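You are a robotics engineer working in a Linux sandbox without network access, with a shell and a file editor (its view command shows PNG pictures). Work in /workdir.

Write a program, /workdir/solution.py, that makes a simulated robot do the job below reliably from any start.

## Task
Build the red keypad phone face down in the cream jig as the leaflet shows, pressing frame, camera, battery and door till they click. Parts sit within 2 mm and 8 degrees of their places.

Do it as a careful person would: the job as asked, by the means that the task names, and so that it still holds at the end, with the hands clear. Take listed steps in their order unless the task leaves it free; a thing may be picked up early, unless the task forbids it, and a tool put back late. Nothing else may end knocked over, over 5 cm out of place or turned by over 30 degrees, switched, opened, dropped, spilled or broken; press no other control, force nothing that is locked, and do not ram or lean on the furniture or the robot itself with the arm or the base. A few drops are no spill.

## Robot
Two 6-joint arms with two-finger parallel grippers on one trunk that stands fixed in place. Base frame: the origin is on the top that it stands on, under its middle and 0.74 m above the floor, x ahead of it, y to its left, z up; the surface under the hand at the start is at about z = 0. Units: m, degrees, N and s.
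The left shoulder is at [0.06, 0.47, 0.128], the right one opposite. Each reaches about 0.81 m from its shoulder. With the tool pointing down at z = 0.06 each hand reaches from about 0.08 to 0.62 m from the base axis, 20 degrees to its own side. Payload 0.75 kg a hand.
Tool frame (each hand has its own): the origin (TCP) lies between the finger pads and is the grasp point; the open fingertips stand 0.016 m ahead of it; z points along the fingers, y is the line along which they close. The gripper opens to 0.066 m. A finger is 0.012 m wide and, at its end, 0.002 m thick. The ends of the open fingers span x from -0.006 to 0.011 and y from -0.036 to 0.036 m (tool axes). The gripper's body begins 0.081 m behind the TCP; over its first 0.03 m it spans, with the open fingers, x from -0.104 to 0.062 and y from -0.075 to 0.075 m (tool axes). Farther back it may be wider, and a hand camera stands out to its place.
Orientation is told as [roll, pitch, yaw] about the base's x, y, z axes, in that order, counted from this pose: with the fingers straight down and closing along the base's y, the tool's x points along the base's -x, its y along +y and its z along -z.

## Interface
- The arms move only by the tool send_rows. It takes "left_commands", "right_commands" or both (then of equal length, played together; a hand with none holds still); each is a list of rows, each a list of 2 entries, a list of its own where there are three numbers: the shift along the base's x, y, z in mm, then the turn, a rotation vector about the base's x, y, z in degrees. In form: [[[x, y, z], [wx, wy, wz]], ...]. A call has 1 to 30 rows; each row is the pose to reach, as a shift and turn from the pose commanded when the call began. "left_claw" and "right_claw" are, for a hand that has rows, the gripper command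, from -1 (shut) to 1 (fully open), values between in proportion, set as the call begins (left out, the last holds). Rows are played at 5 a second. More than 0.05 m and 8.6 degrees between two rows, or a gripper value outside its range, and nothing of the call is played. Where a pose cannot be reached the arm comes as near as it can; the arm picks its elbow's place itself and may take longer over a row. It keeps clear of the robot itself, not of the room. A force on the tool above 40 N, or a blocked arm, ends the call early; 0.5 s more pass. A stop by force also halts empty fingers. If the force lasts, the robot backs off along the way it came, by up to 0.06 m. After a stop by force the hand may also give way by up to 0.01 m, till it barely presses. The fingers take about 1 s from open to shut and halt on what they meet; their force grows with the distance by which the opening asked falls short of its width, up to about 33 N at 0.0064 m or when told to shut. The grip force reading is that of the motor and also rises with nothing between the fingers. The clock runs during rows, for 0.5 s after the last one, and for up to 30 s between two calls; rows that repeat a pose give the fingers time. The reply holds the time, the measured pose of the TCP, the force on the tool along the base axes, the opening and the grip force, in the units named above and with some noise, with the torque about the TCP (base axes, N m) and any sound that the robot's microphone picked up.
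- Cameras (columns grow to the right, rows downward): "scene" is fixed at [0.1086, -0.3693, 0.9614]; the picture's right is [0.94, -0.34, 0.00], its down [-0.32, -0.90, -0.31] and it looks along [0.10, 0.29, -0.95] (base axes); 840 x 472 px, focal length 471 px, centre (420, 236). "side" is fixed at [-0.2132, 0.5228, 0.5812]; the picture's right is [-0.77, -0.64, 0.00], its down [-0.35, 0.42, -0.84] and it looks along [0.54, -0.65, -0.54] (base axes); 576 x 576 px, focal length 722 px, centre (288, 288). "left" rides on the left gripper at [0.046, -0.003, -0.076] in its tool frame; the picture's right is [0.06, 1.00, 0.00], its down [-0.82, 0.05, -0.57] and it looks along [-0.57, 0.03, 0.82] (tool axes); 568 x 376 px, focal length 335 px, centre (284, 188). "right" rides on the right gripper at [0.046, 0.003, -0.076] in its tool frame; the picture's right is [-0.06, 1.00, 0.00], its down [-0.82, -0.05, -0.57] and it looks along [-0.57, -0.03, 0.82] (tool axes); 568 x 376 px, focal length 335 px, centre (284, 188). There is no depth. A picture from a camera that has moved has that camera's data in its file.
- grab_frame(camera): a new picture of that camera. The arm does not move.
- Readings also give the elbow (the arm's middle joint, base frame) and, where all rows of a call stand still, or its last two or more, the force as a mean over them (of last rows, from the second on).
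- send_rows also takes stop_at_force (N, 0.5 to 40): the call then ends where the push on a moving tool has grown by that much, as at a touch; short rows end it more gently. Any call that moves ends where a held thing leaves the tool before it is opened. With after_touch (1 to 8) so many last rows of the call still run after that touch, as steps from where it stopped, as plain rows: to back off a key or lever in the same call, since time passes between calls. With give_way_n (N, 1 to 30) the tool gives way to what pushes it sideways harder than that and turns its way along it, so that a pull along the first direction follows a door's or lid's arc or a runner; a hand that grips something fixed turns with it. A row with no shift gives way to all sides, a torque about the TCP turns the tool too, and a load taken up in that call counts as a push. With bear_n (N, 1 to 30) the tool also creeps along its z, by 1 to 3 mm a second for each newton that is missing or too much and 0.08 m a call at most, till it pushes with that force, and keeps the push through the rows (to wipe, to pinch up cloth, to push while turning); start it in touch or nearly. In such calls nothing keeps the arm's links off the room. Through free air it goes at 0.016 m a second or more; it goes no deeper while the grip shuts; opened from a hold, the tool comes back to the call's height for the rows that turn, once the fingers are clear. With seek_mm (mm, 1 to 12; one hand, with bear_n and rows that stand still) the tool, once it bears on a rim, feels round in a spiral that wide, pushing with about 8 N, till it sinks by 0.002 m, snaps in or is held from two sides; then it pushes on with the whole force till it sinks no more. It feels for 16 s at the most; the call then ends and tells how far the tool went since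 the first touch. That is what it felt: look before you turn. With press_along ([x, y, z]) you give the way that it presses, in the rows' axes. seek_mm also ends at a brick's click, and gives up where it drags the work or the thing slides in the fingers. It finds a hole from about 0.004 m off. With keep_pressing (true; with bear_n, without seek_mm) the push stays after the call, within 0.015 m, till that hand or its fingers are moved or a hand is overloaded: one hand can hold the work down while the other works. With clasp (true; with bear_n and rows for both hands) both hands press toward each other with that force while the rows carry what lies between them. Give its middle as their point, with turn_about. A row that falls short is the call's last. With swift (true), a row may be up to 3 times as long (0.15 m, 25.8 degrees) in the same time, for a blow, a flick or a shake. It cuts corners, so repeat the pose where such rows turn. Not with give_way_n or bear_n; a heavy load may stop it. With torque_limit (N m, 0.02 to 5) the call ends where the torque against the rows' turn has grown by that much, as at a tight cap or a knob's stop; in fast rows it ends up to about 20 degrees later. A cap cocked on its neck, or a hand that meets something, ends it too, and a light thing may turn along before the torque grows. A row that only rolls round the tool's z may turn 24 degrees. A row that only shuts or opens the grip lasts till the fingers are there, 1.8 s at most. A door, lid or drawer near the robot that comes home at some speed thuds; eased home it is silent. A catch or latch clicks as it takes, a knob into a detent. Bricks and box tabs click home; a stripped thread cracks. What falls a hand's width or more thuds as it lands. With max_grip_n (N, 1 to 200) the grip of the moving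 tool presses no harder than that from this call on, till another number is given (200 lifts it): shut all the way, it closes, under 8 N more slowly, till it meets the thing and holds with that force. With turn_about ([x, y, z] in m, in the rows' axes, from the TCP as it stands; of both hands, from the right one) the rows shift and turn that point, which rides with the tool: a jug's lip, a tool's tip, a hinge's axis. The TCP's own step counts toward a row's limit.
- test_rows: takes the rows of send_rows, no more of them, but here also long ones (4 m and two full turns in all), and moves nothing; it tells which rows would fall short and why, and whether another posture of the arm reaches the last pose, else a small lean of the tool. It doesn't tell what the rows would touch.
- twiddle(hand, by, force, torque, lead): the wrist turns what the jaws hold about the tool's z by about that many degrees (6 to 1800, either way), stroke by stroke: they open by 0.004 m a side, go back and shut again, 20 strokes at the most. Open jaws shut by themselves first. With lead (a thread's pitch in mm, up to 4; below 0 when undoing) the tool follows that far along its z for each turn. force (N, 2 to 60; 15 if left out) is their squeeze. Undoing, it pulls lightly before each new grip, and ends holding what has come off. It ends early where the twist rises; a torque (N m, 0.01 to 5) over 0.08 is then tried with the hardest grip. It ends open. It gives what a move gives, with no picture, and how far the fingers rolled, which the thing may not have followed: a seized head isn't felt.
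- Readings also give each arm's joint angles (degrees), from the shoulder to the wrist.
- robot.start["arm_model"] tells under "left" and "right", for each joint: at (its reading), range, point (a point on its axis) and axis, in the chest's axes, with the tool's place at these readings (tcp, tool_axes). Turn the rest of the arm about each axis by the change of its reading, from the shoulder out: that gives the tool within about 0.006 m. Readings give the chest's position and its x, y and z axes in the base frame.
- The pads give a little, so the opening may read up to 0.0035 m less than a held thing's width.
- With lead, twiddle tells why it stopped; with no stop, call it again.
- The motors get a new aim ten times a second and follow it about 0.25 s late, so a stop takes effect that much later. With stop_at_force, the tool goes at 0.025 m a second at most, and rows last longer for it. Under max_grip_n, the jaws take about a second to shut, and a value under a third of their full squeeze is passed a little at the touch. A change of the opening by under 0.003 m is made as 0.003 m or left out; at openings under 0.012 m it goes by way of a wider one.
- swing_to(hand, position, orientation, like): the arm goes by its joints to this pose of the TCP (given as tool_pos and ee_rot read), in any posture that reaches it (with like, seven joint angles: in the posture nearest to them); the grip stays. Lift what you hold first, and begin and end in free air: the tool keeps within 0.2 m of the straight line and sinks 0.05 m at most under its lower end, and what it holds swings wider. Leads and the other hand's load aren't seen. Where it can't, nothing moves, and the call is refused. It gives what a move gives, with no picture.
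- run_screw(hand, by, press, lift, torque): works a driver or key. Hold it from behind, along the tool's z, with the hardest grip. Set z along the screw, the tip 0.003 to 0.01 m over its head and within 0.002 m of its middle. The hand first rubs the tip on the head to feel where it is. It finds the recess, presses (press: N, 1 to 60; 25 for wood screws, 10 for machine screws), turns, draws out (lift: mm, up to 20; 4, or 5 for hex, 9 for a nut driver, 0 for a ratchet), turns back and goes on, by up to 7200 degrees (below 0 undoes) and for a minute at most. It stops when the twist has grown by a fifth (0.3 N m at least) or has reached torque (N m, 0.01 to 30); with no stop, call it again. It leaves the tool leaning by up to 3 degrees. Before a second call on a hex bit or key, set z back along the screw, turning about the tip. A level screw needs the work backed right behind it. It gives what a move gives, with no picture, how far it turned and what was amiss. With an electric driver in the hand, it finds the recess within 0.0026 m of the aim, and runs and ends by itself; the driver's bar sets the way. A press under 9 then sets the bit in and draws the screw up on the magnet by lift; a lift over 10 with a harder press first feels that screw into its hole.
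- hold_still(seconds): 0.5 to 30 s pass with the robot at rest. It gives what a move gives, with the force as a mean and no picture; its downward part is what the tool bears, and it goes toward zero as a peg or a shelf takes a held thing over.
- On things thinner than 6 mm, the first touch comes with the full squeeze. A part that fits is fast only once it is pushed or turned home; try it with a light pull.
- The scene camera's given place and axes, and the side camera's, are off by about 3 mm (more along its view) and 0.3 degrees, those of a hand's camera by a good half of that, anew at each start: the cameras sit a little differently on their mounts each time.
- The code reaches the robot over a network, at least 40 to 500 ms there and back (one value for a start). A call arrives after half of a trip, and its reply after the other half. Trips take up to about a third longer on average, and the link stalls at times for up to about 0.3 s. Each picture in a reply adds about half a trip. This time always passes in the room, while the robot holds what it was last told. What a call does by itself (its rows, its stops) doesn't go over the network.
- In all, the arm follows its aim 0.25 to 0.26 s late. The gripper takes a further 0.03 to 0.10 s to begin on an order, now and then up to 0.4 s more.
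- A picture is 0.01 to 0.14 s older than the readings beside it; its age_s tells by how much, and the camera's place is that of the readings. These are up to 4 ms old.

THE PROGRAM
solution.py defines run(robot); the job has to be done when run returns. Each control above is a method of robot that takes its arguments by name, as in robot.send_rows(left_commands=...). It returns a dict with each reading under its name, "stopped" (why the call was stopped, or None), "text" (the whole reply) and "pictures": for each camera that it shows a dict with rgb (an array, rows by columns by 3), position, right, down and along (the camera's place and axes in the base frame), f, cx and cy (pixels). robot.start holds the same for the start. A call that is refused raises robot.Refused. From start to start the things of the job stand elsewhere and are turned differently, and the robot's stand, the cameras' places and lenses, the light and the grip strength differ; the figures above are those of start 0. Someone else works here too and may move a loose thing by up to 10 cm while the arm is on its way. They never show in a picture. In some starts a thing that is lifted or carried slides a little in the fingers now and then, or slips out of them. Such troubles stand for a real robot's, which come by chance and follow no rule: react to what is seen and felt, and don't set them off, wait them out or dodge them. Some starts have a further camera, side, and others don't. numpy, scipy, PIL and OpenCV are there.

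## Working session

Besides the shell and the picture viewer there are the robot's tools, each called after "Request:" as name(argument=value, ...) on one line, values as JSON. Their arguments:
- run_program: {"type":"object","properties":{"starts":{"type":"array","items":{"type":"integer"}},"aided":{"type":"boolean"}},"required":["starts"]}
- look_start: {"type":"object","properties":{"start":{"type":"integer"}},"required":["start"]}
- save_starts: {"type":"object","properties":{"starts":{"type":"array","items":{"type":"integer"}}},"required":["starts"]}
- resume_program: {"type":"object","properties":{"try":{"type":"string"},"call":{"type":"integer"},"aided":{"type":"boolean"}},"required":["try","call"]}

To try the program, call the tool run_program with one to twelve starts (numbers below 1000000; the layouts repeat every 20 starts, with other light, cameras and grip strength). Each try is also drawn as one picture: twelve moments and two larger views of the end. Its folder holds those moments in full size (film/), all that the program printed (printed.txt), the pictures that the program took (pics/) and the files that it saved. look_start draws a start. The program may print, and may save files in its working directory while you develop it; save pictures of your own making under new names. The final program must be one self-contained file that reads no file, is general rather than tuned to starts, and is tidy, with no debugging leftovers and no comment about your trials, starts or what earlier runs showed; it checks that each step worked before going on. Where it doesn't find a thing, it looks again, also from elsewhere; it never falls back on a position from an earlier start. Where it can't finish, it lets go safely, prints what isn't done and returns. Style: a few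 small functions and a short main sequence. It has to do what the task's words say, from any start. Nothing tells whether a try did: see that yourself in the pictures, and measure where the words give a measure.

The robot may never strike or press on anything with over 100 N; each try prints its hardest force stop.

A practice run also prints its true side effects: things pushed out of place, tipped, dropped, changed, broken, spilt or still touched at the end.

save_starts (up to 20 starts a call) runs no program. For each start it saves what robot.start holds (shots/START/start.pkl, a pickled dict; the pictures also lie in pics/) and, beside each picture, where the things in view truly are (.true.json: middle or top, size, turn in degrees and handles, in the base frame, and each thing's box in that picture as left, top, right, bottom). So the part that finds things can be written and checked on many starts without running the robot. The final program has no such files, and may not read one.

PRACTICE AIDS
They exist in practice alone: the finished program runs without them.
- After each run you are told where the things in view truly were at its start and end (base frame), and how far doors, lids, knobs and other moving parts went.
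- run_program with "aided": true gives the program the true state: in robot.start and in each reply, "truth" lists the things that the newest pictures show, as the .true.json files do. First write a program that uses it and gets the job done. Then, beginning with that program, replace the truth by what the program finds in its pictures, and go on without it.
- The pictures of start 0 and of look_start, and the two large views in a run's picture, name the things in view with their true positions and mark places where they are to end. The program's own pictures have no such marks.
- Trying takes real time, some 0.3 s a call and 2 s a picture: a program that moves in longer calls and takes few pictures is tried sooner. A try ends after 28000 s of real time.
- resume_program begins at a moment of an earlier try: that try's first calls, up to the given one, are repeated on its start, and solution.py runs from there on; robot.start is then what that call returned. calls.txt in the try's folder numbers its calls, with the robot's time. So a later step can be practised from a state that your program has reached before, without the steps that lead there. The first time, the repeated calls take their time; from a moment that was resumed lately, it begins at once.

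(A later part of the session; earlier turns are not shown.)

```bash
cd /workdir/dev; cat mk.py; echo ------; cat hooks.py; echo ------; cat x8.py; echo ------; cat x2.py; echo -----; cat x3.py; echo ----; cat off.py
```

```text
import sys,lib
s=lib.build()
if sys.argv[1:]!=['final']:
    s+=open('/workdir/dev/hooks.py').read()+(open(sys.argv[1]).read() if sys.argv[1:] else '')
open('/workdir/solution.py','w').write(s);compile(s,'s','exec');print(len(s.split('\n')),'lines')
------


# ======== dev hooks
import pickle, time, os, traceback
np.set_printoptions(precision=2, suppress=True, linewidth=200)
NM={'display':'display module','keymat':'rubber keymat','circuit board':'keypad circuit board','camera':'camera module','SIM card':'sim card','battery':'keypad battery'}
class Spy:
    def __init__(s, robot):
        s.r, s.start, s.Refused, s.n, s.truth, s.t = robot, robot.start, robot.Refused, BASE, {}, 0
        s.f = open('calls.pkl', 'wb'); pickle.dump(('start', {}, robot.start), s.f)
    def __getattr__(s, name):
        def call(**kw):
            try: r = getattr(s.r, name)(**kw)
            except s.Refused as e:
                s.n += 1; print('   REFUSED', name, e); pickle.dump((name, kw, None), s.f); raise
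            s.n += 1; s.last = r; s.t = r.get('t', s.t); pickle.dump((name, kw, r), s.f); s.f.flush()
            for t in r.get('truth') or []: s.truth[t['name']] = t
            extra = [l for l in r['text'].split('\n') if not l.startswith(('t:', 'left', 'right', 'chest', 'stops so far')) and l.strip()]
            if name != 'grab_frame' and (extra or r['stopped']): print('   ! #%d' % s.n, name, r['stopped'], extra)
            return r
        return call
SPY = None; VIEWS = []; VERB = 1
def p6(T): return np.r_[T[:3, 3], Rotation.from_matrix(T[:3, :3]).as_euler('xyz', degrees=True)]
def tr(name):
    t = SPY.truth.get(NM.get(name, name))
    return t and np.r_[np.array(t['centre'][:2]) * 1000, np.array(t['foot_top_z']) * 1000, t['yaw'], t['tilt']].round(1)
def after(owner, name, fn):
    old = owner[name] if isinstance(owner, dict) else getattr(owner, name)
    def new(*a, **k):
        n0 = SPY.n; r = old(*a, **k); fn(r, n0, *a, **k); return r
    if isinstance(owner, dict): owner[name] = new
    else: setattr(owner, name, new)
LAST = [0, 0]; SIGHTS = []
def _s(r, n0, s, view, edges, guess, *a, **k):
    LAST[:] = s, guess; SIGHTS.append(s)
    if VERB > 1: print('     sight n%d score %.2f shown %.2f' % (len(edges), s.score, s.shown), local_gap(s.pose, guess))
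after(Sighting, '__init__', _s)
after(Arm, 'settle', lambda r, n0, s, goal, *a, **k: VERB and print('   settle %s %d calls' % (r, SPY.n - n0), local_gap(s.hand, goal)))
INH = [None]
after(globals(), 'in_hand', lambda r, n0, *a: INH.__setitem__(0, r))
SEAT = [None]
after(Bench, 'seat', lambda r, n0, *a: SEAT.__setitem__(0, r))
after(Bench, 'aim', lambda r, n0, s, p: VERB and print('   aim #%d' % SPY.n, '%.2f' % INH[0].score, 'hold', p6(s.held), 'on seat', local_gap(s.busy.hand @ s.held, SEAT[0]), 'base', p6(p.base.built)[[0, 1, 5]], 'true', tr(p.name)))
after(Arm, 'look', lambda r, n0, s: VIEWS.append((SPY.n - BASE, s.side, s.q.copy(), s.opening, r.pose)))
after(globals(), 'calibrate', lambda r, n0, arm, jig: print('cal', arm.side, arm.error, p6(arm.jig), 't', SPY.t))
after(Bench, 'locate', lambda r, n0, s, p: print(' located #%d' % SPY.n, p.name, s.busy.side, p6(p.pose)[[0, 1, 2, 5]], 'true', tr(p.name)))
after(Bench, 'pick', lambda r, n0, s, p: print(' picked #%d' % SPY.n, 'width %.1f' % s.busy.opening, 'force', s.busy.reply[s.busy.side + '_grasp_force'], 'hold', p6(s.held)))
after(globals(), 'recognise', lambda r, n0, v, p, *a, **k: VERB and print('   rec #%d' % SPY.n, p.name, r and '%.2f' % r.score, r and p6(r.pose)))
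after(Bench, 'inspect', lambda r, n0, s, p: print(' inspect #%d' % SPY.n, 'miss %.2f' % r[1], ' '.join('%.2f' % x.score for x in SIGHTS[-2:]), p6(p.offset)[[0, 1, 5]], 'true', tr(p.name)))
after(Bench, 'press', lambda r, n0, s, p, *a: print(' press #%d' % SPY.n, 'height %.2f' % r, 'F', FORCE[-2]))
after(globals(), 'triangulate', lambda r, n0, *a: VERB and print('   tri %.2f' % r[1], p6(r[0])))
FORCE = []; FITS = []
after(Arm, 'bear', lambda r, n0, s, q, f, *a: FORCE.append(-f[2]))
def _f(r, n0, s, p):
    FITS.append(p); print('FIT #%d t%.0f' % (SPY.n, SPY.t), p.name); save(s)
after(Bench, 'fit', _f)
def save(b):
    r = b.robot; b.robot = None
    for a in b.arms: a.robot = None
    import io
    st = dict(arms=[dict(a.__dict__) for a in b.arms], busy=b.busy and b.busy.side, things=[(t.pose, t.built) for t in [b.jig] + b.parts])
    pickle.dump(st, open('state_%d.pkl' % (SPY.n), 'wb')); b.robot = r
    for a in b.arms: a.robot = r
def restore(robot, path):
    st = pickle.load(open(path, 'rb')); b = Bench.__new__(Bench); b.robot = robot; b.jig, b.parts = kit(); b.held = None; b.arms = []
    for d in st['arms']:
        a = Arm.__new__(Arm); a.__dict__.update(d); a.robot = robot; a.clicks = 0; b.arms.append(a)
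    b.busy = {a.side: a for a in b.arms}.get(st['busy'])
    for t, (T, B) in zip([b.jig] + b.parts, st['things']): t.pose, t.built = T, B
    return b
BASE = 0; final_run = run; main = None
def run(robot):
    global SPY
    SPY = Spy(robot); t0 = time.time()
    try: (main or final_run)(SPY)
    except Exception: print(traceback.format_exc()[-1200:])
    pickle.dump(VIEWS, open('views.pkl', 'wb')); print('calls', SPY.n, 'sim', SPY.t, 'real %.0f' % (time.time() - t0), 'cpu %.0f' % time.process_time(), 'fitted', len(FITS), ' ' * 3000)

def orbit(b, arm, places, stances, dist=128):
    b.use(arm)
    for place in places:
        for st in stances:
            goal = arm.vantage(carry(arm.jig, place), dist, *st)
            goal = raised(goal, max(0, 36 - goal[2, 3]))
            if arm.joints(goal) is not None and not intrusion(goal): arm.travel(goal, OPEN); arm.look()
------
VERB=0
def main(robot):
    b = Bench(robot); b.survey(); a=b.use(b.arms[1]); calibrate(a, b.jig)
    p=[p for p in b.parts if p.name=='microphone'][0]; p.base=b.jig; p.seat=flat(-40,0,0); p.rim=1.7
    b.pick(p); rng=np.random.default_rng(0)
    def jigpose(v): return Sighting(v,b.jig.edges,a.jig,(.7,.7,.4,.2,.2,.25),(6,4,3,2,1.5,1.5)).pose
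    a.travel(raised(b.over(p,a.jig@p.seat),6))
    for k in range(30):
        goal=b.over(p,a.jig@p.seat@flat(*rng.uniform(-2,2,2)))
        n=SPY.n; a.settle(goal,0,.6,.6,tries=10); H0=a.hand
        if k%2: a.bear(a.joints(raised(goal,-1)),(0,0,-3.5),rows=2)
        H1=a.hand
        v=a.look(); s=Sighting(v,p.marks,a.hand@b.held,(1.5,.15,.1,.1,.1,.4),(6,4,3,2,1.5,1.5)); J=jigpose(v); A=inv(J)@s.pose
        a.fingers(13); H2=a.hand; a.lift(8); v=a.look(); J2=jigpose(v)
        t=Sighting(v,p.edges,J2@level(A,0),(2,2,.05,.05,.05,6),(8,6,4,3,2,1.5,1.5)); B=inv(J2)@t.pose
        print('touch' if k%2 else 'drop ','%.2f %.2f'%(s.score,t.score),'err',local_gap(B,A)[[0,1,5]],'z %.1f'%A[2,3],'bear',local_gap(H1,H0)[:3],'open',local_gap(H2,H1)[:3],SPY.n-n)
        if t.score<.5: break
        T=level(t.pose); hold=inv(b.held); hold[0,3]=0; g=T@hold; g=raised(g,T[2,3]+1-lowest(g))
        a.settle(g,0,.8,.7,tries=8); a.bear(a.joints(raised(g,-1)),(0,0,-1.5),rows=2); a.fingers(0,max_grip_n=9)
        held=inv(a.hand)@T; b.held=pose(held[:3,3]*(1,0,1),squared(held)); a.lift(4)
        if not b.holds(p): print('lost'); break
------
def main(robot):
    b = Bench(robot); b.survey()
    for arm in b.arms[::-1]: calibrate(b.use(arm), b.jig)
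    save(b)
    for p in b.parts: b.fit(p)
    b.use(None)
    print('ALL DONE')
-----
BASE = 330
def main(robot):
    b = restore(robot, '/workdir/runs/026_start0/state_330.pkl')
    for p in b.parts[7:]: b.fit(p)
    b.use(None)
----
import lib;S=lib.module()
import pickle,numpy as np,cv2,glob,types
from scipy.spatial.transform import Rotation
np.set_printoptions(precision=2,suppress=True,linewidth=200)
def p6(T): return np.r_[T[:3,3],Rotation.from_matrix(T[:3,:3]).as_euler('xyz',degrees=True)]
def calls(run):
    out=[];f=open(f'/workdir/runs/{run}/calls.pkl','rb')
    while True:
        try: out.append(pickle.load(f))
        except Exception: return out
def views(run): return pickle.load(open(f'/workdir/runs/{run}/views.pkl','rb'))
def state(run,n=None):
    fs=sorted(glob.glob(f'/workdir/runs/{run}/state_*.pkl'),key=lambda f:int(f.split('_')[-1][:-4]))
    st=pickle.load(open(fs[-1] if n is None else f'/workdir/runs/{run}/state_{n}.pkl','rb'));A={}
    for d in st['arms']:
        a=S.Arm.__new__(S.Arm);a.__dict__.update(d);A[a.side]=a
    return A,st
def view(C,rec,arm=None):
    n,side,q,op,T=rec;v=S.View(C[n][2]['pictures'][side]);v.pose=T if arm is None else arm.camera_at(q,arm.error)
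    if arm is None: return v
    v.bare=v.without();H=arm.hand_at(q)
    return v.without(*[S.carry(H,S.finger(b,op,s)) for b in(S.BLADE,S.KNUCKLE) for s in(1,-1)])
def bgr(v,g=.8): return np.ascontiguousarray((np.clip(v.image,0,1)**g*255).astype('u1')[:,:,::-1])
def overlay(v,items,box=None,k=2,g=.8):
    a=bgr(v,g);a[v.clear<.5]//=2
    x0,y0,x1,y1=box or (0,0,a.shape[1],a.shape[0]);a=cv2.resize(a[y0:y1,x0:x1],None,fx=k,fy=k,interpolation=cv2.INTER_CUBIC)
    for edges,T in items:
        Tc=S.inv(v.pose)@T;d,J,sh,ok=S.trace(v,edges,Tc,1.5)
        for u,e,o,s in zip(v.pixels(S.carry(Tc,S.facing(edges,S.inv(Tc)[:3,3]))),d,ok,sh):
            if s: cv2.circle(a,tuple(np.round(((u-(x0,y0)+.5)*k-.5)*16).astype(int).tolist()),14,(0,255,0) if o and abs(e)<.7 else (0,0,255),-1,cv2.LINE_AA,4)
    return a
from mont import mont
def rect(v,T,z,box,k=10,g=.6):
    x0,x1,y0,y1=box
    X,Y=np.meshgrid(np.arange(x0,x1,1/k),np.arange(y1,y0,-1/k));P=np.stack([X,Y,0*X+z],-1)
    a=S.lookup(v.image,v.pixels(S.carry(S.inv(v.pose)@T,P)));a=np.ascontiguousarray((np.clip(a,0,1)**g*255).astype('u1')[:,:,::-1])
    for x in range(int(np.ceil(x0)),int(x1)+1):
        u=int((x-x0)*k);cv2.line(a,(u,0),(u,9 if x%5==0 else 4),(0,255,255),1)
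        if x%10==0: cv2.putText(a,str(x),(u-8,22),0,.4,(0,255,255),1)
    for y in range(int(np.ceil(y0)),int(y1)+1):
        u=int((y1-y)*k);cv2.line(a,(0,u),(9 if y%5==0 else 4,u),(0,255,255),1)
        if y%10==0: cv2.putText(a,str(y),(11,u+4),0,.4,(0,255,255),1)
    return a
def jigviews(run,stn=None,lo=0):
    """views of a run with pose given in the jig's frame"""
    C=calls(run);A,st=state(run,stn);jig,_=S.kit();out=[]
    for rec in views(run):
        if rec[0]<lo: continue
        arm=A[rec[1]];v=view(C,rec,arm);j=S.Sighting(v,jig.edges,arm.jig,(1.5,1.5,1,.3,.3,.5),(6,4,3,2,1.5,1.5))
        v.pose=S.inv(j.pose)@v.pose;v.n=rec[0];v.j=j;v.off=S.local_gap(j.pose,arm.jig);out.append(v)
    return out
def fitedges(vs,f,x0,free=None,T=np.eye(4),verbose=True):
    x=np.array(x0,float);free=list(range(len(x))) if free is None else free
    for reach in (5,3,2,1.5,1.5):
        rows=[];rhs=[];E=f(*x);tot=0
        for v in vs:
            Tc=S.inv(v.pose)@T;d,J,sh,ok=S.trace(v,E,Tc,reach);eye=S.inv(Tc)[:3,3];P=S.facing(E,eye);tot+=sh.sum()
            cols=[]
            for i in free:
                y=x.copy();y[i]+=1e-3;E2=f(*y)
                if len(E2)!=len(E): y[i]-=2e-3;E2=f(*y);cols.append(np.sum(J[:,:3]*(P-S.facing(E2,eye)),1)/1e-3)
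                else: cols.append(np.sum(J[:,:3]*(S.facing(E2,eye)-P),1)/1e-3)
            rows.append(np.array(cols).T[ok]);rhs.append(d[ok])
        J=np.vstack(rows);d=np.concatenate(rhs);s=np.zeros(len(free))
        for _ in range(6):
            w=1/(1+((d-J@s)/max(.5,.3*reach))**2)**2;H=J.T*w@J+np.eye(len(free))*.5;s=np.linalg.solve(H,J.T*w@d)
        x[free]+=s
    r=d-J@s
    if verbose: print(x,'in %.2f med %.2f'%(np.sum(abs(r)<.7)/tot,np.median(abs(r))))
    return x
```

```bash
cd /workdir/dev; sed -i "s/lambda r, n0, s, q, f, \*a: FORCE/lambda r, n0, s, q, f, *a, **k: FORCE/" hooks.py; python mk.py x8.py
```

```text
1105 lines
```

Request:
run_program(starts=[7,4])

```text
start 7: the program ran to its end; ended at 696 s after 478 calls; force stops 0; side effects: kp mic is still touched; picture: runs/037_start7/film.png
truly, at the start (base frame, m): front housing middle [0.168, 0.167, 0.02], turned -78.0 degrees; rubber keymat middle [0.236, 0.219, 0.018], turned -78.0 degrees; display module middle [0.252, 0.145, 0.018], turned -78.0 degrees; keypad circuit board middle [0.322, 0.199, 0.017], turned -78.0 degrees; loudspeaker middle [0.224, -0.166, 0.018], turned -58.0 degrees; sim card middle [0.279, -0.256, 0.016], turned -58.0 degrees; middle frame middle [0.343, 0.004, 0.005], turned -106.0 degrees; keypad battery middle [0.317, -0.168, 0.019], turned -58.0 degrees; battery door middle [0.429, 0.021, 0.004], turned -89.0 degrees; housing parts rest middle [0.246, 0.183, 0.008], turned -78.0 degrees; small parts rest middle [0.257, -0.205, 0.008], turned -58.0 degrees; keypad phone leaflet middle [0.587, 0.017, 0.133], turned -86.0 degrees; button cap middle [0.34, 0.365, 0.015], turned -90.0 degrees; port cover middle [0.395, 0.365, 0.02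], turned -90.0 degrees; torch module middle [0.29, 0.365, 0.014], turned -90.0 degrees; circuit parts rest middle [0.318, 0.425, 0.008], turned -90.0 degrees
truly, at the end (base frame, m): front housing middle [0.168, 0.167, 0.02], turned -78.0 degrees; rubber keymat middle [0.236, 0.219, 0.018], turned -78.0 degrees; display module middle [0.252, 0.145, 0.018], turned -78.0 degrees; microphone middle [0.259, 0.053, 0.024], turned -90.0 degrees; keypad circuit board middle [0.322, 0.199, 0.017], turned -78.0 degrees; loudspeaker middle [0.224, -0.166, 0.018], turned -58.0 degrees; sim card middle [0.279, -0.256, 0.016], turned -58.0 degrees; middle frame middle [0.343, 0.004, 0.005], turned -106.0 degrees; keypad battery middle [0.316, -0.168, 0.019], turned -58.0 degrees; battery door middle [0.429, 0.021, 0.004], turned -89.0 degrees; housing parts rest middle [0.246, 0.183, 0.008], turned -78.0 degrees; charge indicator middle [0.235, 0.365, 0.014], turned -90.0 degrees; torch module middle [0.29, 0.365, 0.014], turned -90.0 degrees; spring plate middle [0.24, 0.46, 0.018], turned -90.0 degrees; copper contact plate middle [0.318, 0.46, 0.021], turned -90.0 degrees; button cap middle [0.34, 0.365, 0.015], turned -90.0 degrees

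start 4: the program ran to its end; ended at 615 s after 448 calls; force stops 0; side effects: kp mic is still touched; picture: runs/037_start4/film.png
truly, at the start (base frame, m): front housing middle [0.119, 0.138, 0.02], turned -97.0 degrees; rubber keymat middle [0.201, 0.165, 0.018], turned -97.0 degrees; display module middle [0.192, 0.09, 0.018], turned -97.0 degrees; earpiece middle [0.147, -0.182, 0.018], turned -99.0 degrees; microphone middle [0.139, -0.232, 0.018], turned -99.0 degrees; keypad circuit board middle [0.276, 0.119, 0.017], turned -97.0 degrees; loudspeaker middle [0.22, -0.195, 0.018], turned -99.0 degrees; vibration motor middle [0.211, -0.249, 0.018], turned -99.0 degrees; sim card middle [0.203, -0.298, 0.016], turned -99.0 degrees; middle frame middle [0.368, -0.074, 0.005], turned 152.0 degrees; camera module middle [0.131, -0.281, 0.019], turned -99.0 degrees; keypad battery middle [0.289, -0.257, 0.019], turned -99.0 degrees; battery door middle [0.174, -0.037, 0.004], turned -96.0 degrees; housing parts rest middle [0.198, 0.128, 0.008], turned -97.0 degrees; small parts rest middle [0.22, -0.245, 0.008], turned -99.0 degrees; keypad phone leaflet middle [0.602, -0.07, 0.133], turned -94.0 degrees
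truly, at the end (base frame, m): front housing middle [0.119, 0.138, 0.02], turned -97.0 degrees; rubber keymat middle [0.201, 0.165, 0.018], turned -97.0 degrees; display module middle [0.192, 0.09, 0.018], turned -97.0 degrees; earpiece middle [0.147, -0.182, 0.018], turned -99.0 degrees; microphone middle [0.257, -0.049, 0.021], turned -90.0 degrees; keypad circuit board middle [0.276, 0.119, 0.017], turned -97.0 degrees; loudspeaker middle [0.22, -0.195, 0.018], turned -99.0 degrees; sim card middle [0.203, -0.298, 0.016], turned -99.0 degrees; middle frame middle [0.368, -0.074, 0.005], turned 152.0 degrees; camera module middle [0.131, -0.281, 0.019], turned -99.0 degrees; keypad battery middle [0.289, -0.257, 0.019], turned -99.0 degrees; battery door middle [0.174, -0.037, 0.004], turned -96.0 degrees; housing parts rest middle [0.198, 0.128, 0.008], turned -97.0 degrees; spring plate middle [0.24, 0.36, 0.018], turned -90.0 degrees; copper contact plate middle [0.318, 0.36, 0.021], turned -90.0 degrees; small parts rest middle [0.22, -0.245, 0.008], turned -99.0 degrees
```

```bash
cd /workdir; for s in 7 4; do grep -v "rec #" runs/037_start$s/printed.txt | cut -c1-170 | sed 's/ *$//'; done
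```

```text
cal right [ 0.85 -0.61 -0.44 -1.55  0.85  0.47  0.39  0.46  4.11 -0.02  0.02  0.43 -0.49  0.57] [256.56  10.02  12.36  -0.    -0.01 -89.54] t 58.5
 located #30 microphone right [ 185.39 -247.82   16.98  -58.17] true None
 picked #35 width 7.0 force 17.8 hold [ -0.01   0.     0.42   0.    -2.85 180.  ]
drop  0.69 1.00 err [ 0.6  -0.22  0.3 ] z 1.8 bear [0. 0. 0.] open [-1.06  0.52  1.59] 6
touch 0.94 1.00 err [ 0.34 -0.04 -0.33] z 0.0 bear [-0.81  0.   -1.46] open [0.13 0.1  0.1 ] 10
drop  0.88 1.00 err [-0.05  0.01  0.03] z 2.0 bear [0. 0. 0.] open [ 0.2  -0.23  0.09] 6
touch 0.88 1.00 err [ 0.22  0.01 -0.42] z -0.3 bear [-1.23 -0.   -1.42] open [0.01 0.1  0.1 ] 8
drop  0.88 1.00 err [-0.02 -0.   -0.56] z 2.0 bear [0. 0. 0.] open [ 0.11 -0.23  0.1 ] 8
touch 1.00 1.00 err [ 0.62 -0.48 -0.43] z -0.2 bear [-1.88  0.68 -1.66] open [-0.11  1.61  0.02] 7
drop  1.00 1.00 err [-0.12 -0.03 -0.11] z 1.7 bear [0. 0. 0.] open [0.52 0.2  0.17] 7
touch 0.81 1.00 err [ 0.07 -0.06 -0.22] z 0.0 bear [-1.23  0.   -1.92] open [ 0.  -0.   0.1] 8
drop  0.94 1.00 err [ 0.24 -0.01  0.33] z 1.7 bear [0. 0. 0.] open [ 0.09 -0.41 -1.01] 6
touch 0.88 1.00 err [ 0.26  0.08 -0.34] z -0.1 bear [-0.24 -0.11 -1.53] open [-0.    0.    0.11] 12
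drop  0.88 1.00 err [ 0.25 -0.07 -0.28] z 2.2 bear [0. 0. 0.] open [ 0.11 -0.33  0.1 ] 7
touch 0.88 1.00 err [-0.    0.05  0.09] z 0.2 bear [-0.23  0.01 -1.3 ] open [ 0.  -0.   0.1] 9
drop  0.88 1.00 err [-0.09  0.05  0.35] z 2.2 bear [0. 0. 0.] open [0.87 0.53 0.74] 10
touch 0.69 1.00 err [ 0.31 -0.05 -0.42] z -0.1 bear [-0.98  0.22 -2.06] open [0.01 0.2  0.1 ] 8
drop  0.81 1.00 err [0.03 0.01 0.27] z 1.8 bear [0. 0. 0.] open [ 0.11 -0.3   0.3 ] 14
touch 0.19 1.00 err [ 1.7  -1.91  0.69] z -0.0 bear [-0.19 -0.13 -1.82] open [ 0.04 -0.1   0.09] 10
drop  0.88 1.00 err [-0.02  0.03 -1.33] z 1.8 bear [0. 0. 0.] open [ 0.2  -0.43  0.09] 8
touch 0.94 1.00 err [ 0.36  0.04 -0.34] z -0.3 bear [-1.26  0.56 -1.94] open [0.02 0.09 0.1 ] 12
drop  1.00 1.00 err [ 0.1  -0.13  0.71] z 2.3 bear [0. 0. 0.] open [ 0.11 -0.33  0.1 ] 8
touch 0.88 1.00 err [ 0.21 -0.03  0.13] z -0.1 bear [-2.13  0.67 -1.61] open [-0.01  0.1   0.11] 9
drop  1.00 1.00 err [ 0.11  0.25 -0.32] z 2.0 bear [0. 0. 0.] open [ 0.33 -0.53  0.1 ] 6
touch 0.88 1.00 err [ 0.24 -0.11 -0.  ] z -0.3 bear [-0.65 -0.26 -2.49] open [0.36 1.82 0.2 ] 9
drop  1.00 1.00 err [ 0.41 -0.12 -3.13] z 2.0 bear [0. 0. 0.] open [-0.2  0.1  0. ] 7
touch 0.75 1.00 err [ 0.26  0.02 -0.6 ] z -0.1 bear [-1.14  0.22 -1.98] open [-0.14  0.3   0.11] 7
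drop  0.94 1.00 err [ 0.02  0.04 -0.31] z 2.5 bear [0. 0. 0.] open [-1.15  1.05 -1.29] 14
touch 1.00 1.00 err [ 0.11 -0.02  0.46] z 0.1 bear [-0.31  0.23 -2.  ] open [ 0.06  1.12 -0.09] 13
drop  0.88 1.00 err [ 0.06 -0.1  -0.46] z 1.5 bear [0. 0. 0.] open [-0.14 -0.33  0.12] 9
touch 0.81 1.00 err [ 0.08 -0.   -0.09] z -0.1 bear [ 0.71 -0.18 -1.33] open [ 0.09 -0.    0.1 ] 11
drop  1.00 1.00 err [ 0.03 -0.03 -0.03] z 1.5 bear [0. 0. 0.] open [ 0.09 -0.23  0.6 ] 8
touch 1.00 1.00 err [ 0.13 -0.06 -0.57] z -0.2 bear [ 0.24 -0.19 -1.4 ] open [-0.24  0.23  0.1 ] 11
calls 478 sim 696.1 real 760 cpu 18 fitted 0
cal right [ 0.37 -0.43 -0.17 -0.32  0.2   3.01 -0.38  0.95  1.41  0.08  0.04 -0.01 -0.33  0.33] [258.64 -89.39  11.98   0.     0.   -89.62] t 62.0
 located #30 microphone right [ 138.61 -231.65   15.87  -99.34] true None
 picked #41 width 7.0 force 16.8 hold [ -0.35   0.     0.37   0.    -0.06 180.  ]
drop  0.88 1.00 err [ 0.14  0.06 -0.15] z 1.6 bear [0. 0. 0.] open [ 1.34 -0.54 -0.  ] 12
touch 0.88 1.00 err [ 0.43 -1.53 -1.09] z -0.1 bear [-0.56  0.33 -1.79] open [-0.01  2.45 -0.1 ] 6
drop  0.75 0.96 err [0.22 0.2  0.44] z 1.6 bear [0. 0. 0.] open [ 0.13 -0.1  -0.  ] 8
touch 0.88 1.00 err [ 0.55 -1.42 -1.21] z 0.1 bear [-0.92  0.43 -0.97] open [0.12 3.03 0.01] 12
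drop  0.81 1.00 err [ 0.79 -0.03  0.28] z 2.0 bear [0. 0. 0.] open [0. 0. 0.] 8
touch 0.75 1.00 err [ 0.38 -1.33 -0.09] z 0.2 bear [-0.75  0.09 -1.69] open [0.18 2.93 0.1 ] 7
drop  0.88 1.00 err [ 0.14  0.1  -0.18] z 1.7 bear [0. 0. 0.] open [-0.05  0.13  0.01] 10
touch 0.88 1.00 err [ 0.23 -0.79 -0.16] z -0.1 bear [-1.29  0.57 -1.49] open [-0.02  2.95  0.21] 6
drop  1.00 1.00 err [ 0.04  0.13 -1.01] z 1.2 bear [0. 0. 0.] open [ 0.79 -0.62  0.08] 6
touch 0.69 0.96 err [ 0.27 -0.76  0.68] z -0.1 bear [-1.41  0.68 -1.38] open [-0.14  2.74  0.49] 10
drop  0.75 1.00 err [ 0.08  0.05 -0.17] z 1.4 bear [0. 0. 0.] open [0. 0. 0.] 6
touch 0.81 1.00 err [ 0.48 -1.02 -0.  ] z -0.2 bear [-0.8   0.39 -1.8 ] open [-0.15  2.87 -0.08] 12
drop  0.75 1.00 err [ 0.61 -0.02 -0.17] z 1.4 bear [0. 0. 0.] open [-0.85  0.43  0.11] 9
touch 1.00 1.00 err [ 0.22 -0.6   1.21] z -0.1 bear [-0.18  0.01 -2.5 ] open [-0.05  2.94  0.21] 7
drop  1.00 1.00 err [0.17 0.05 0.29] z 1.5 bear [0. 0. 0.] open [ 1.04 -0.41 -0.11] 7
touch 0.69 1.00 err [ 0.64 -0.76  0.47] z 0.1 bear [-0.57  0.47 -2.08] open [-0.07  2.68  0.01] 8
drop  0.88 1.00 err [0.15 0.07 0.7 ] z 1.5 bear [0. 0. 0.] open [-1.15  0.03  0.03] 12
touch 0.75 1.00 err [ 0.48 -1.24  0.3 ] z -0.2 bear [-1.39  0.32 -1.57] open [ 0.04  2.85 -0.1 ] 10
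drop  0.88 1.00 err [0.46 0.03 0.13] z 1.6 bear [0. 0. 0.] open [ 0.  -0.   0.1] 6
touch 0.75 1.00 err [ 0.08 -0.28  0.85] z 0.2 bear [-0.57 -0.09 -1.78] open [0.17 1.94 0.2 ] 7
drop  0.94 1.00 err [ 0.53 -0.24  0.5 ] z 1.7 bear [0. 0. 0.] open [-0.19  0.2   0.01] 10
touch 0.88 1.00 err [0.54 0.25 0.27] z 0.1 bear [-0.44  0.01 -1.4 ] open [-0.04 -2.28  0.1 ] 8
drop  0.88 1.00 err [ 0.13 -0.   -0.05] z 1.5 bear [0. 0. 0.] open [ 1.23 -0.75 -0.04] 6
touch 0.88 1.00 err [ 0.36 -1.31  0.82] z 0.1 bear [-1.92  0.8  -1.82] open [-0.03  2.93  0.01] 8
drop  1.00 0.96 err [ 0.11 -0.03  0.16] z 1.5 bear [0. 0. 0.] open [-0.24  0.12  0.11] 6
touch 0.88 1.00 err [ 0.39 -0.79  0.35] z -0.2 bear [-1.63  0.75 -1.35] open [ 0.09  2.55 -0.18] 10
drop  0.94 1.00 err [0.18 0.05 0.83] z 1.4 bear [0. 0. 0.] open [ 0.85 -0.62  0.07] 8
touch 0.88 1.00 err [ 0.08  0.46 -0.3 ] z -0.0 bear [-0.36  0.03 -1.39] open [ 0.05 -2.78 -0.12] 12
drop  0.88 1.00 err [0.12 0.06 0.93] z 1.8 bear [0. 0. 0.] open [ 0.  -0.1  0.1] 8
touch 0.75 1.00 err [ 0.37 -1.28 -0.23] z -0.0 bear [-0.16 -0.5  -1.71] open [-0.25  2.37 -0.19] 8
calls 448 sim 615.0 real 686 cpu 24 fitted 0
```

```bash
cd /workdir; grep -h "^   !" runs/0[2-3]*/printed.txt | sed 's/#[0-9]* //' | sed 's/[0-9.]\+/N/g' | cut -c1-260 | sort | uniq -c | sort -rn | head -30; grep -v "rec #" runs/030_start8/printed.txt | cut -c1-200 | sed 's/ *$//' | tail -32
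```

```text
     12    ! send_rows None ['heard: snap']
      4    ! send_rows stopped in row N (right hand): the arm was blocked (arm near the robot's body); the commanded pose is now the measured one ["stopped in row N (right hand): the arm was blocked (arm near the robot's body); the commanded pose is now the measured o
      2    ! send_rows stopped in row N (right hand): the force on the tool passed its limit at N N (the readings are from after the stop); the commanded pose is now the measured one ['stopped in row N (right hand): the force on the tool passed its limit at N N (the r
      1    ! send_rows stopped in row N (left hand): the held thing left the tool; the commanded pose is now the measured one ['stopped in row N (left hand): the held thing left the tool; the commanded pose is now the measured one']
 located #419 camera right [ 143.27 -353.81   16.4   -99.62] true [ 145. -354.   16.   22. -100.    0.]
   settle False 24 calls [ 18.36 -14.25  11.78   0.41  -1.38  25.  ]
Setback with the camera: the fingers missed it
   ! #448 send_rows stopped in row 10 (right hand): the arm was blocked (arm near the robot's body); the commanded pose is now the measured one ["stopped in row 10 (right hand): the arm was blocked (a
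Setback with the camera: stopped in row 10 (right hand): the arm was blocked (arm near the robot's body); the commanded pose is now the measured one
   tri 0.93 [ 143.12 -353.99   16.48   -0.43    1.67  -99.63]
 located #454 camera right [ 143.12 -353.99   16.48  -99.63] true [ 145. -354.   16.   22. -100.    0.]
   settle False 24 calls [ 16.89 -12.38  11.39   0.8   -1.51  28.75]
Setback with the camera: the fingers missed it
   ! #483 send_rows stopped in row 11 (right hand): the arm was blocked (arm near the robot's body); the commanded pose is now the measured one ["stopped in row 11 (right hand): the arm was blocked (a
Setback with the camera: stopped in row 11 (right hand): the arm was blocked (arm near the robot's body); the commanded pose is now the measured one
   tri 0.91 [ 143.22 -353.87   16.71   -0.4     1.52  -99.81]
 located #489 camera right [ 143.22 -353.87   16.71  -99.81] true [ 145. -354.   16.   22. -100.    0.]
   settle False 24 calls [14.48 -9.44 12.21  0.84 -0.83 28.79]
Setback with the camera: the fingers missed it
   ! #518 send_rows stopped in row 11 (right hand): the arm was blocked (arm near the robot's body); the commanded pose is now the measured one ["stopped in row 11 (right hand): the arm was blocked (a
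Setback with the camera: stopped in row 11 (right hand): the arm was blocked (arm near the robot's body); the commanded pose is now the measured one
Traceback (most recent call last):
  File "solution.py", line 1070, in run
    try: (main or final_run)(SPY)
         ~~~~~~~~~~~~~~~~~~~^^^^^
  File "solution.py", line 1085, in main
    for p in b.parts: b.fit(p)
                      ~~~~~^^^
  File "solution.py", line 1025, in new
    n0 = SPY.n; r = old(*a, **k); fn(r, n0, *a, **k); return r
                    ~~~^^^^^^^^^
  File "solution.py", line 928, in fit
    raise Trouble("the %s does not go in" % part.name)
<run_path>.Trouble: the camera does not go in

calls 520 sim 808.7 real 817 cpu 37 fitted 7
```

```bash
cd /workdir; f=$(grep -l "held thing left" runs/*/printed.txt); echo $f; for g in $f; do grep -v "rec #" $g | grep -B8 -A14 -m1 "held thing left" | cut -c1-200 | sed 's/ *$//'; done; cat dev/lib.py dev/q14.py
```

```text
runs/030_start8/printed.txt
 inspect #275 miss 0.14 0.60 0.60 [-0.07  0.09  0.73] true [ 260. -139.   13.   16.  -90.    0.]
   settle True 2 calls [-0.2  -0.21  0.97  0.14  0.16  0.04]
 press #282 height -0.52 F 3
 inspect #284 miss 0.14 0.67 0.67 [ 0.02 -0.08  0.96] true [ 260. -139.   13.   16.  -90.    0.]
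FIT #284 t430 earpiece
   tri 0.89 [392.84 117.08  16.25  -0.41   0.14 -92.2 ]
 located #290 circuit board left [392.84 117.08  16.25 -92.2 ] true [391. 124.  16.  19. -91.   0.]
   settle True 4 calls [ 0.46  0.41 -0.22 -0.12  0.13 -0.01]
   ! #296 send_rows stopped in row 5 (left hand): the held thing left the tool; the commanded pose is now the measured one ['stopped in row 5 (left hand): the held thing left the tool; the commanded p
Setback with the circuit board: stopped in row 5 (left hand): the held thing left the tool; the commanded pose is now the measured one
   tri 0.68 [395.52 115.67  16.37  -0.27   0.2  -93.51]
 located #303 circuit board left [395.52 115.67  16.37 -93.51] true [394. 123.  16.  19. -92.   0.]
   settle True 4 calls [ 0.35 -0.34 -0.44 -0.06  0.02 -0.2 ]
 picked #309 width 42.1 force 8.5 hold [-0.42  0.    0.18  0.   14.96  0.  ]
   aim #311 0.76 hold [-0.04  0.04 -0.4   0.04 14.25  0.12] on seat [-1.38  0.26  8.11 -0.13 -0.2  -0.23] base [ 0.11 -0.36 -0.05] true [260. -89.  25.  29. -90.   1.]
   settle True 2 calls [ 0.58 -0.51 -0.78  0.18 -0.1  -0.34]
   settle True 4 calls [ 0.17 -0.08 -0.34  0.    0.37 -0.22]
   aim #318 0.80 hold [-0.01  0.07 -0.45  0.15 15.04  0.28] on seat [ 0.12  0.    2.69  0.08  1.17 -0.  ] base [ 0.11 -0.36 -0.05] true [260. -90.  19.  24. -90.   1.]
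 inspect #323 miss 0.10 0.86 0.86 [ 0.05 -0.04 -0.06] true [260. -91.  17.  20. -90.   0.]
   settle True 3 calls [-0.29  0.15  0.71 -0.12  0.24 -0.28]
 press #331 height -0.24 F 3
 inspect #333 miss 0.29 0.88 0.87 [ 0.29  0.02 -0.17] true [260. -91.  17.  20. -90.   0.]
FIT #333 t510 circuit board
import glob,sys,types
def build(pattern='[a-z]_*.py'):
    return ''.join(open(f).read() for f in sorted(glob.glob('/workdir/src/'+pattern)))
def module():
    m=types.ModuleType('S');sys.modules['S']=m;open('/tmp/S.py','w').write(build());exec(compile(build(),'/tmp/S.py','exec'),m.__dict__);return m
from off import *
import sys
# things that moved without being the current part
for run in sys.argv[1:]:
    C=calls(run);last={}
    print('==',run)
    for n,(name,kw,r) in enumerate(C):
        for t in (r or {}).get('truth') or []:
            cur=np.r_[np.array(t['centre'])*1000,t['yaw']];k=t['name']
            if k in last:
                m,p=last[k]
                if np.linalg.norm((cur-p)[:2])>2.5 and cur[2]<21 and p[2]<21 and abs(cur[2]-p[2])<30 and (np.hypot(cur[0]-235,cur[1]+40)>130 or 'rest' in k or 'door' in k or 'frame' in k): print('  ',k,m,p,'->',n,cur)
            last[k]=n,cur
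```

```bash
cd /workdir; grep -v "rec #" runs/030_start7/printed.txt | cut -c1-180 | sed 's/ *$//' | grep -A22 "FIT.*keymat" | tail -21; echo; grep -v "rec #" runs/030_start6/printed.txt | cut -c1-180 | sed 's/ *$//' | grep -A28 "FIT.*microphone" | grep -v settle | tail -22; grep -h "inspect" runs/030_start*/printed.txt | awk '{print $4}' | sort -n | tr '\n' ' '
```

```text
 located #153 microphone right [ 185.67 -247.63   17.02  -58.32] true [ 187. -247.   16.   19.  -58.    0.]
   settle True 4 calls [ 0.32  0.41  0.17 -0.17  0.17 -0.06]
 picked #159 width 7.2 force 13.4 hold [ -0.31  -0.     0.04   0.    -5.91 180.  ]
   aim #161 1.00 hold [   0.04   -0.05   -0.19   -0.01  -10.   -179.99] on seat [ 1.89 -1.69  7.33 -0.22 -4.94  0.38] base [-0.54  0.06  0.01] true [258.  57.  21.  25. -89.   2.]
   settle True 3 calls [ 1.03  0.19  0.83 -0.19 -0.18  0.14]
   settle True 6 calls [ 0.25  0.21  0.67 -0.21  0.01  0.05]
   aim #171 0.69 hold [ -0.21  -0.09  -0.1   -0.04  -9.97 179.99] on seat [ 0.24 -0.17  4.31  0.18  0.02  0.04] base [-0.54  0.06  0.01] true [260.  59.  18.  22. -90.   4.]
 inspect #176 miss 1.17 0.62 0.62 [-0.51 -1.02  2.16] true [259.  58.  15.  20. -89.  14.]
   settle True 3 calls [-0.61  0.11 -0.11  0.26  0.54 -0.27]
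 press #184 height 2.31 F 3
 inspect #186 miss 1.81 0.62 0.71 [-0.33 -1.4  -5.91] true [258.  58.  15.  20. -89.  13.]
   tri 0.83 [255.59  58.28  16.12  11.88  -3.97 -92.39]
 located #192 microphone left [255.59  58.28  16.12 -92.39] true [258.  58.  15.  20. -89.  13.]
   settle False 24 calls [ 1.19  1.09  2.43  0.34 -0.66  0.05]
 picked #218 width 7.4 force 10.1 hold [ 0.01 -0.   -2.39  0.    0.24  0.  ]
   aim #220 0.94 hold [-0.04  0.15 -2.35 -0.07  0.25  0.01] on seat [-8.01  0.15  1.32 -0.9   2.02  0.05] base [ 0.05 -0.65 -0.16] true [260.  68.  16.  20. -90.   5.]
   settle True 10 calls [-0.76  0.11 -0.12 -0.09  0.28 -0.21]
   settle False 12 calls [-0.92 -0.73 -0.39 -0.15  0.49 -0.33]
   aim #243 0.94 hold [-0.12  0.16 -2.36 -0.08  0.25  0.03] on seat [-1.43 -1.04  2.68 -0.22  0.49 -0.17] base [ 0.36 -0.52 -0.3 ] true [259.  61.  18.  21. -90.   3.]
   settle False 12 calls [ 0.03  0.35 -1.26 -0.15  0.24 -0.26]
   aim #256 0.94 hold [-0.05  0.14 -2.35 -0.08  0.24  0.04] on seat [-0.22  0.36  1.51 -0.12  0.28 -0.31] base [ 0.55 -0.57 -0.28] true [260.  60.  16.  20. -90.   3.]

FIT #219 t411 microphone
   tri 0.90 [ 163.59 -219.37   16.63   -0.32    2.81  -94.08]
 located #223 earpiece right [ 163.59 -219.37   16.63  -94.08] true [ 164. -220.   16.   19.  -94.    0.]
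 picked #230 width 11.2 force 11.0 hold [  0.07   0.     0.57   0.    -0.02 180.  ]
   aim #232 0.86 hold [  0.25  -0.06   0.74  -0.04  12.03 179.95] on seat [ 2.05 -3.18 10.98 -0.1  11.83  0.16] base [-0.18 -0.16  0.02] true [207. -91.  24.  27. -90.   0.]
   aim #240 0.86 hold [  2.69  -0.11   0.88  -0.06   8.5  179.93] on seat [-2.13  0.06  4.31 -0.16 -3.75 -0.13] base [-0.18 -0.16  0.02] true [210. -89.  17.  21. -90.  12.]
   aim #250 0.59 hold [  2.84  -0.1    0.91  -0.05   8.51 179.95] on seat [-0.37 -0.33  3.73  0.2   0.22  0.16] base [-0.33  0.02 -0.02] true [210. -91.  16.  20. -90.   8.]
 inspect #255 miss 1.42 0.53 0.57 [ 1.42 -0.17  0.87] true [209. -91.  13.  19. -90.  22.]
   tri 0.60 [209.34 -91.44  15.34  -3.35 -15.58 -89.18]
 located #259 earpiece right [209.34 -91.44  15.34 -89.18] true [209. -91.  13.  19. -90.  22.]
Setback with the earpiece: the fingers missed it
   tri 0.60 [210.11 -91.17  15.53  -4.73  -8.84 -88.4 ]
 located #271 earpiece right [210.11 -91.17  15.53 -88.4 ] true [210. -91.  13.  19. -90.  20.]
 picked #274 width 11.5 force 8.3 hold [  0.9    0.    -1.31   0.     0.   180.  ]
   aim #276 0.75 hold [   2.65   -0.07   -1.27   -0.02   -0.01 -179.98] on seat [-1.06 -0.6  12.33 -0.13 -0.53  0.22] base [-0.19 -0.3   0.03] true [209. -88.  25.  29. -89.   8.]
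   aim #289 0.62 hold [  2.74  -0.09  -1.23  -0.03   0.01 179.99] on seat [-0.61  0.32  3.17 -0.15 -0.13  0.24] base [ 0.35 -0.44 -0.08] true [210. -89.  16.  20. -90.   4.]
   aim #292 0.88 hold [  3.7   -0.11  -1.82  -0.04  12.04 179.98] on seat [-0.62 -0.2   2.84 -0.19 11.66  0.2 ] base [ 0.41 -0.42 -0.08] true [209. -90.  17.  20. -90.   4.]
   aim #297 0.79 hold [  3.7   -0.12  -1.83  -0.05  12.04 179.96] on seat [-0.24 -0.18  3.11  0.08  0.15 -0.11] base [ 0.41 -0.42 -0.08] true [209. -90.  16.  21. -90.  16.]
 inspect #302 miss 0.13 0.80 0.80 [-0.13 -0.05 -0.56] true [210. -89.  13.  16. -90.   0.]
0.06 0.10 0.10 0.10 0.10 0.13 0.13 0.14 0.14 0.15 0.19 0.23 0.23 0.23 0.24 0.24 0.25 0.26 0.26 0.27 0.27 0.28 0.29 0.29 0.30 0.30 0.30 0.31 0.32 0.33 0.33 0.34 0.34 0.35 0.36 0.36 0.37 0.38 0.38 0.40 0.40 0.42 0.45 0.46 0.46 0.47 0.48 0.52 0.53 0.58 0.59 0.60 0.60 0.67 0.96 1.14 1.17 1.32 1.42 1.81 2.03 2.10 2.15 2.36 2.45 2.58 
```

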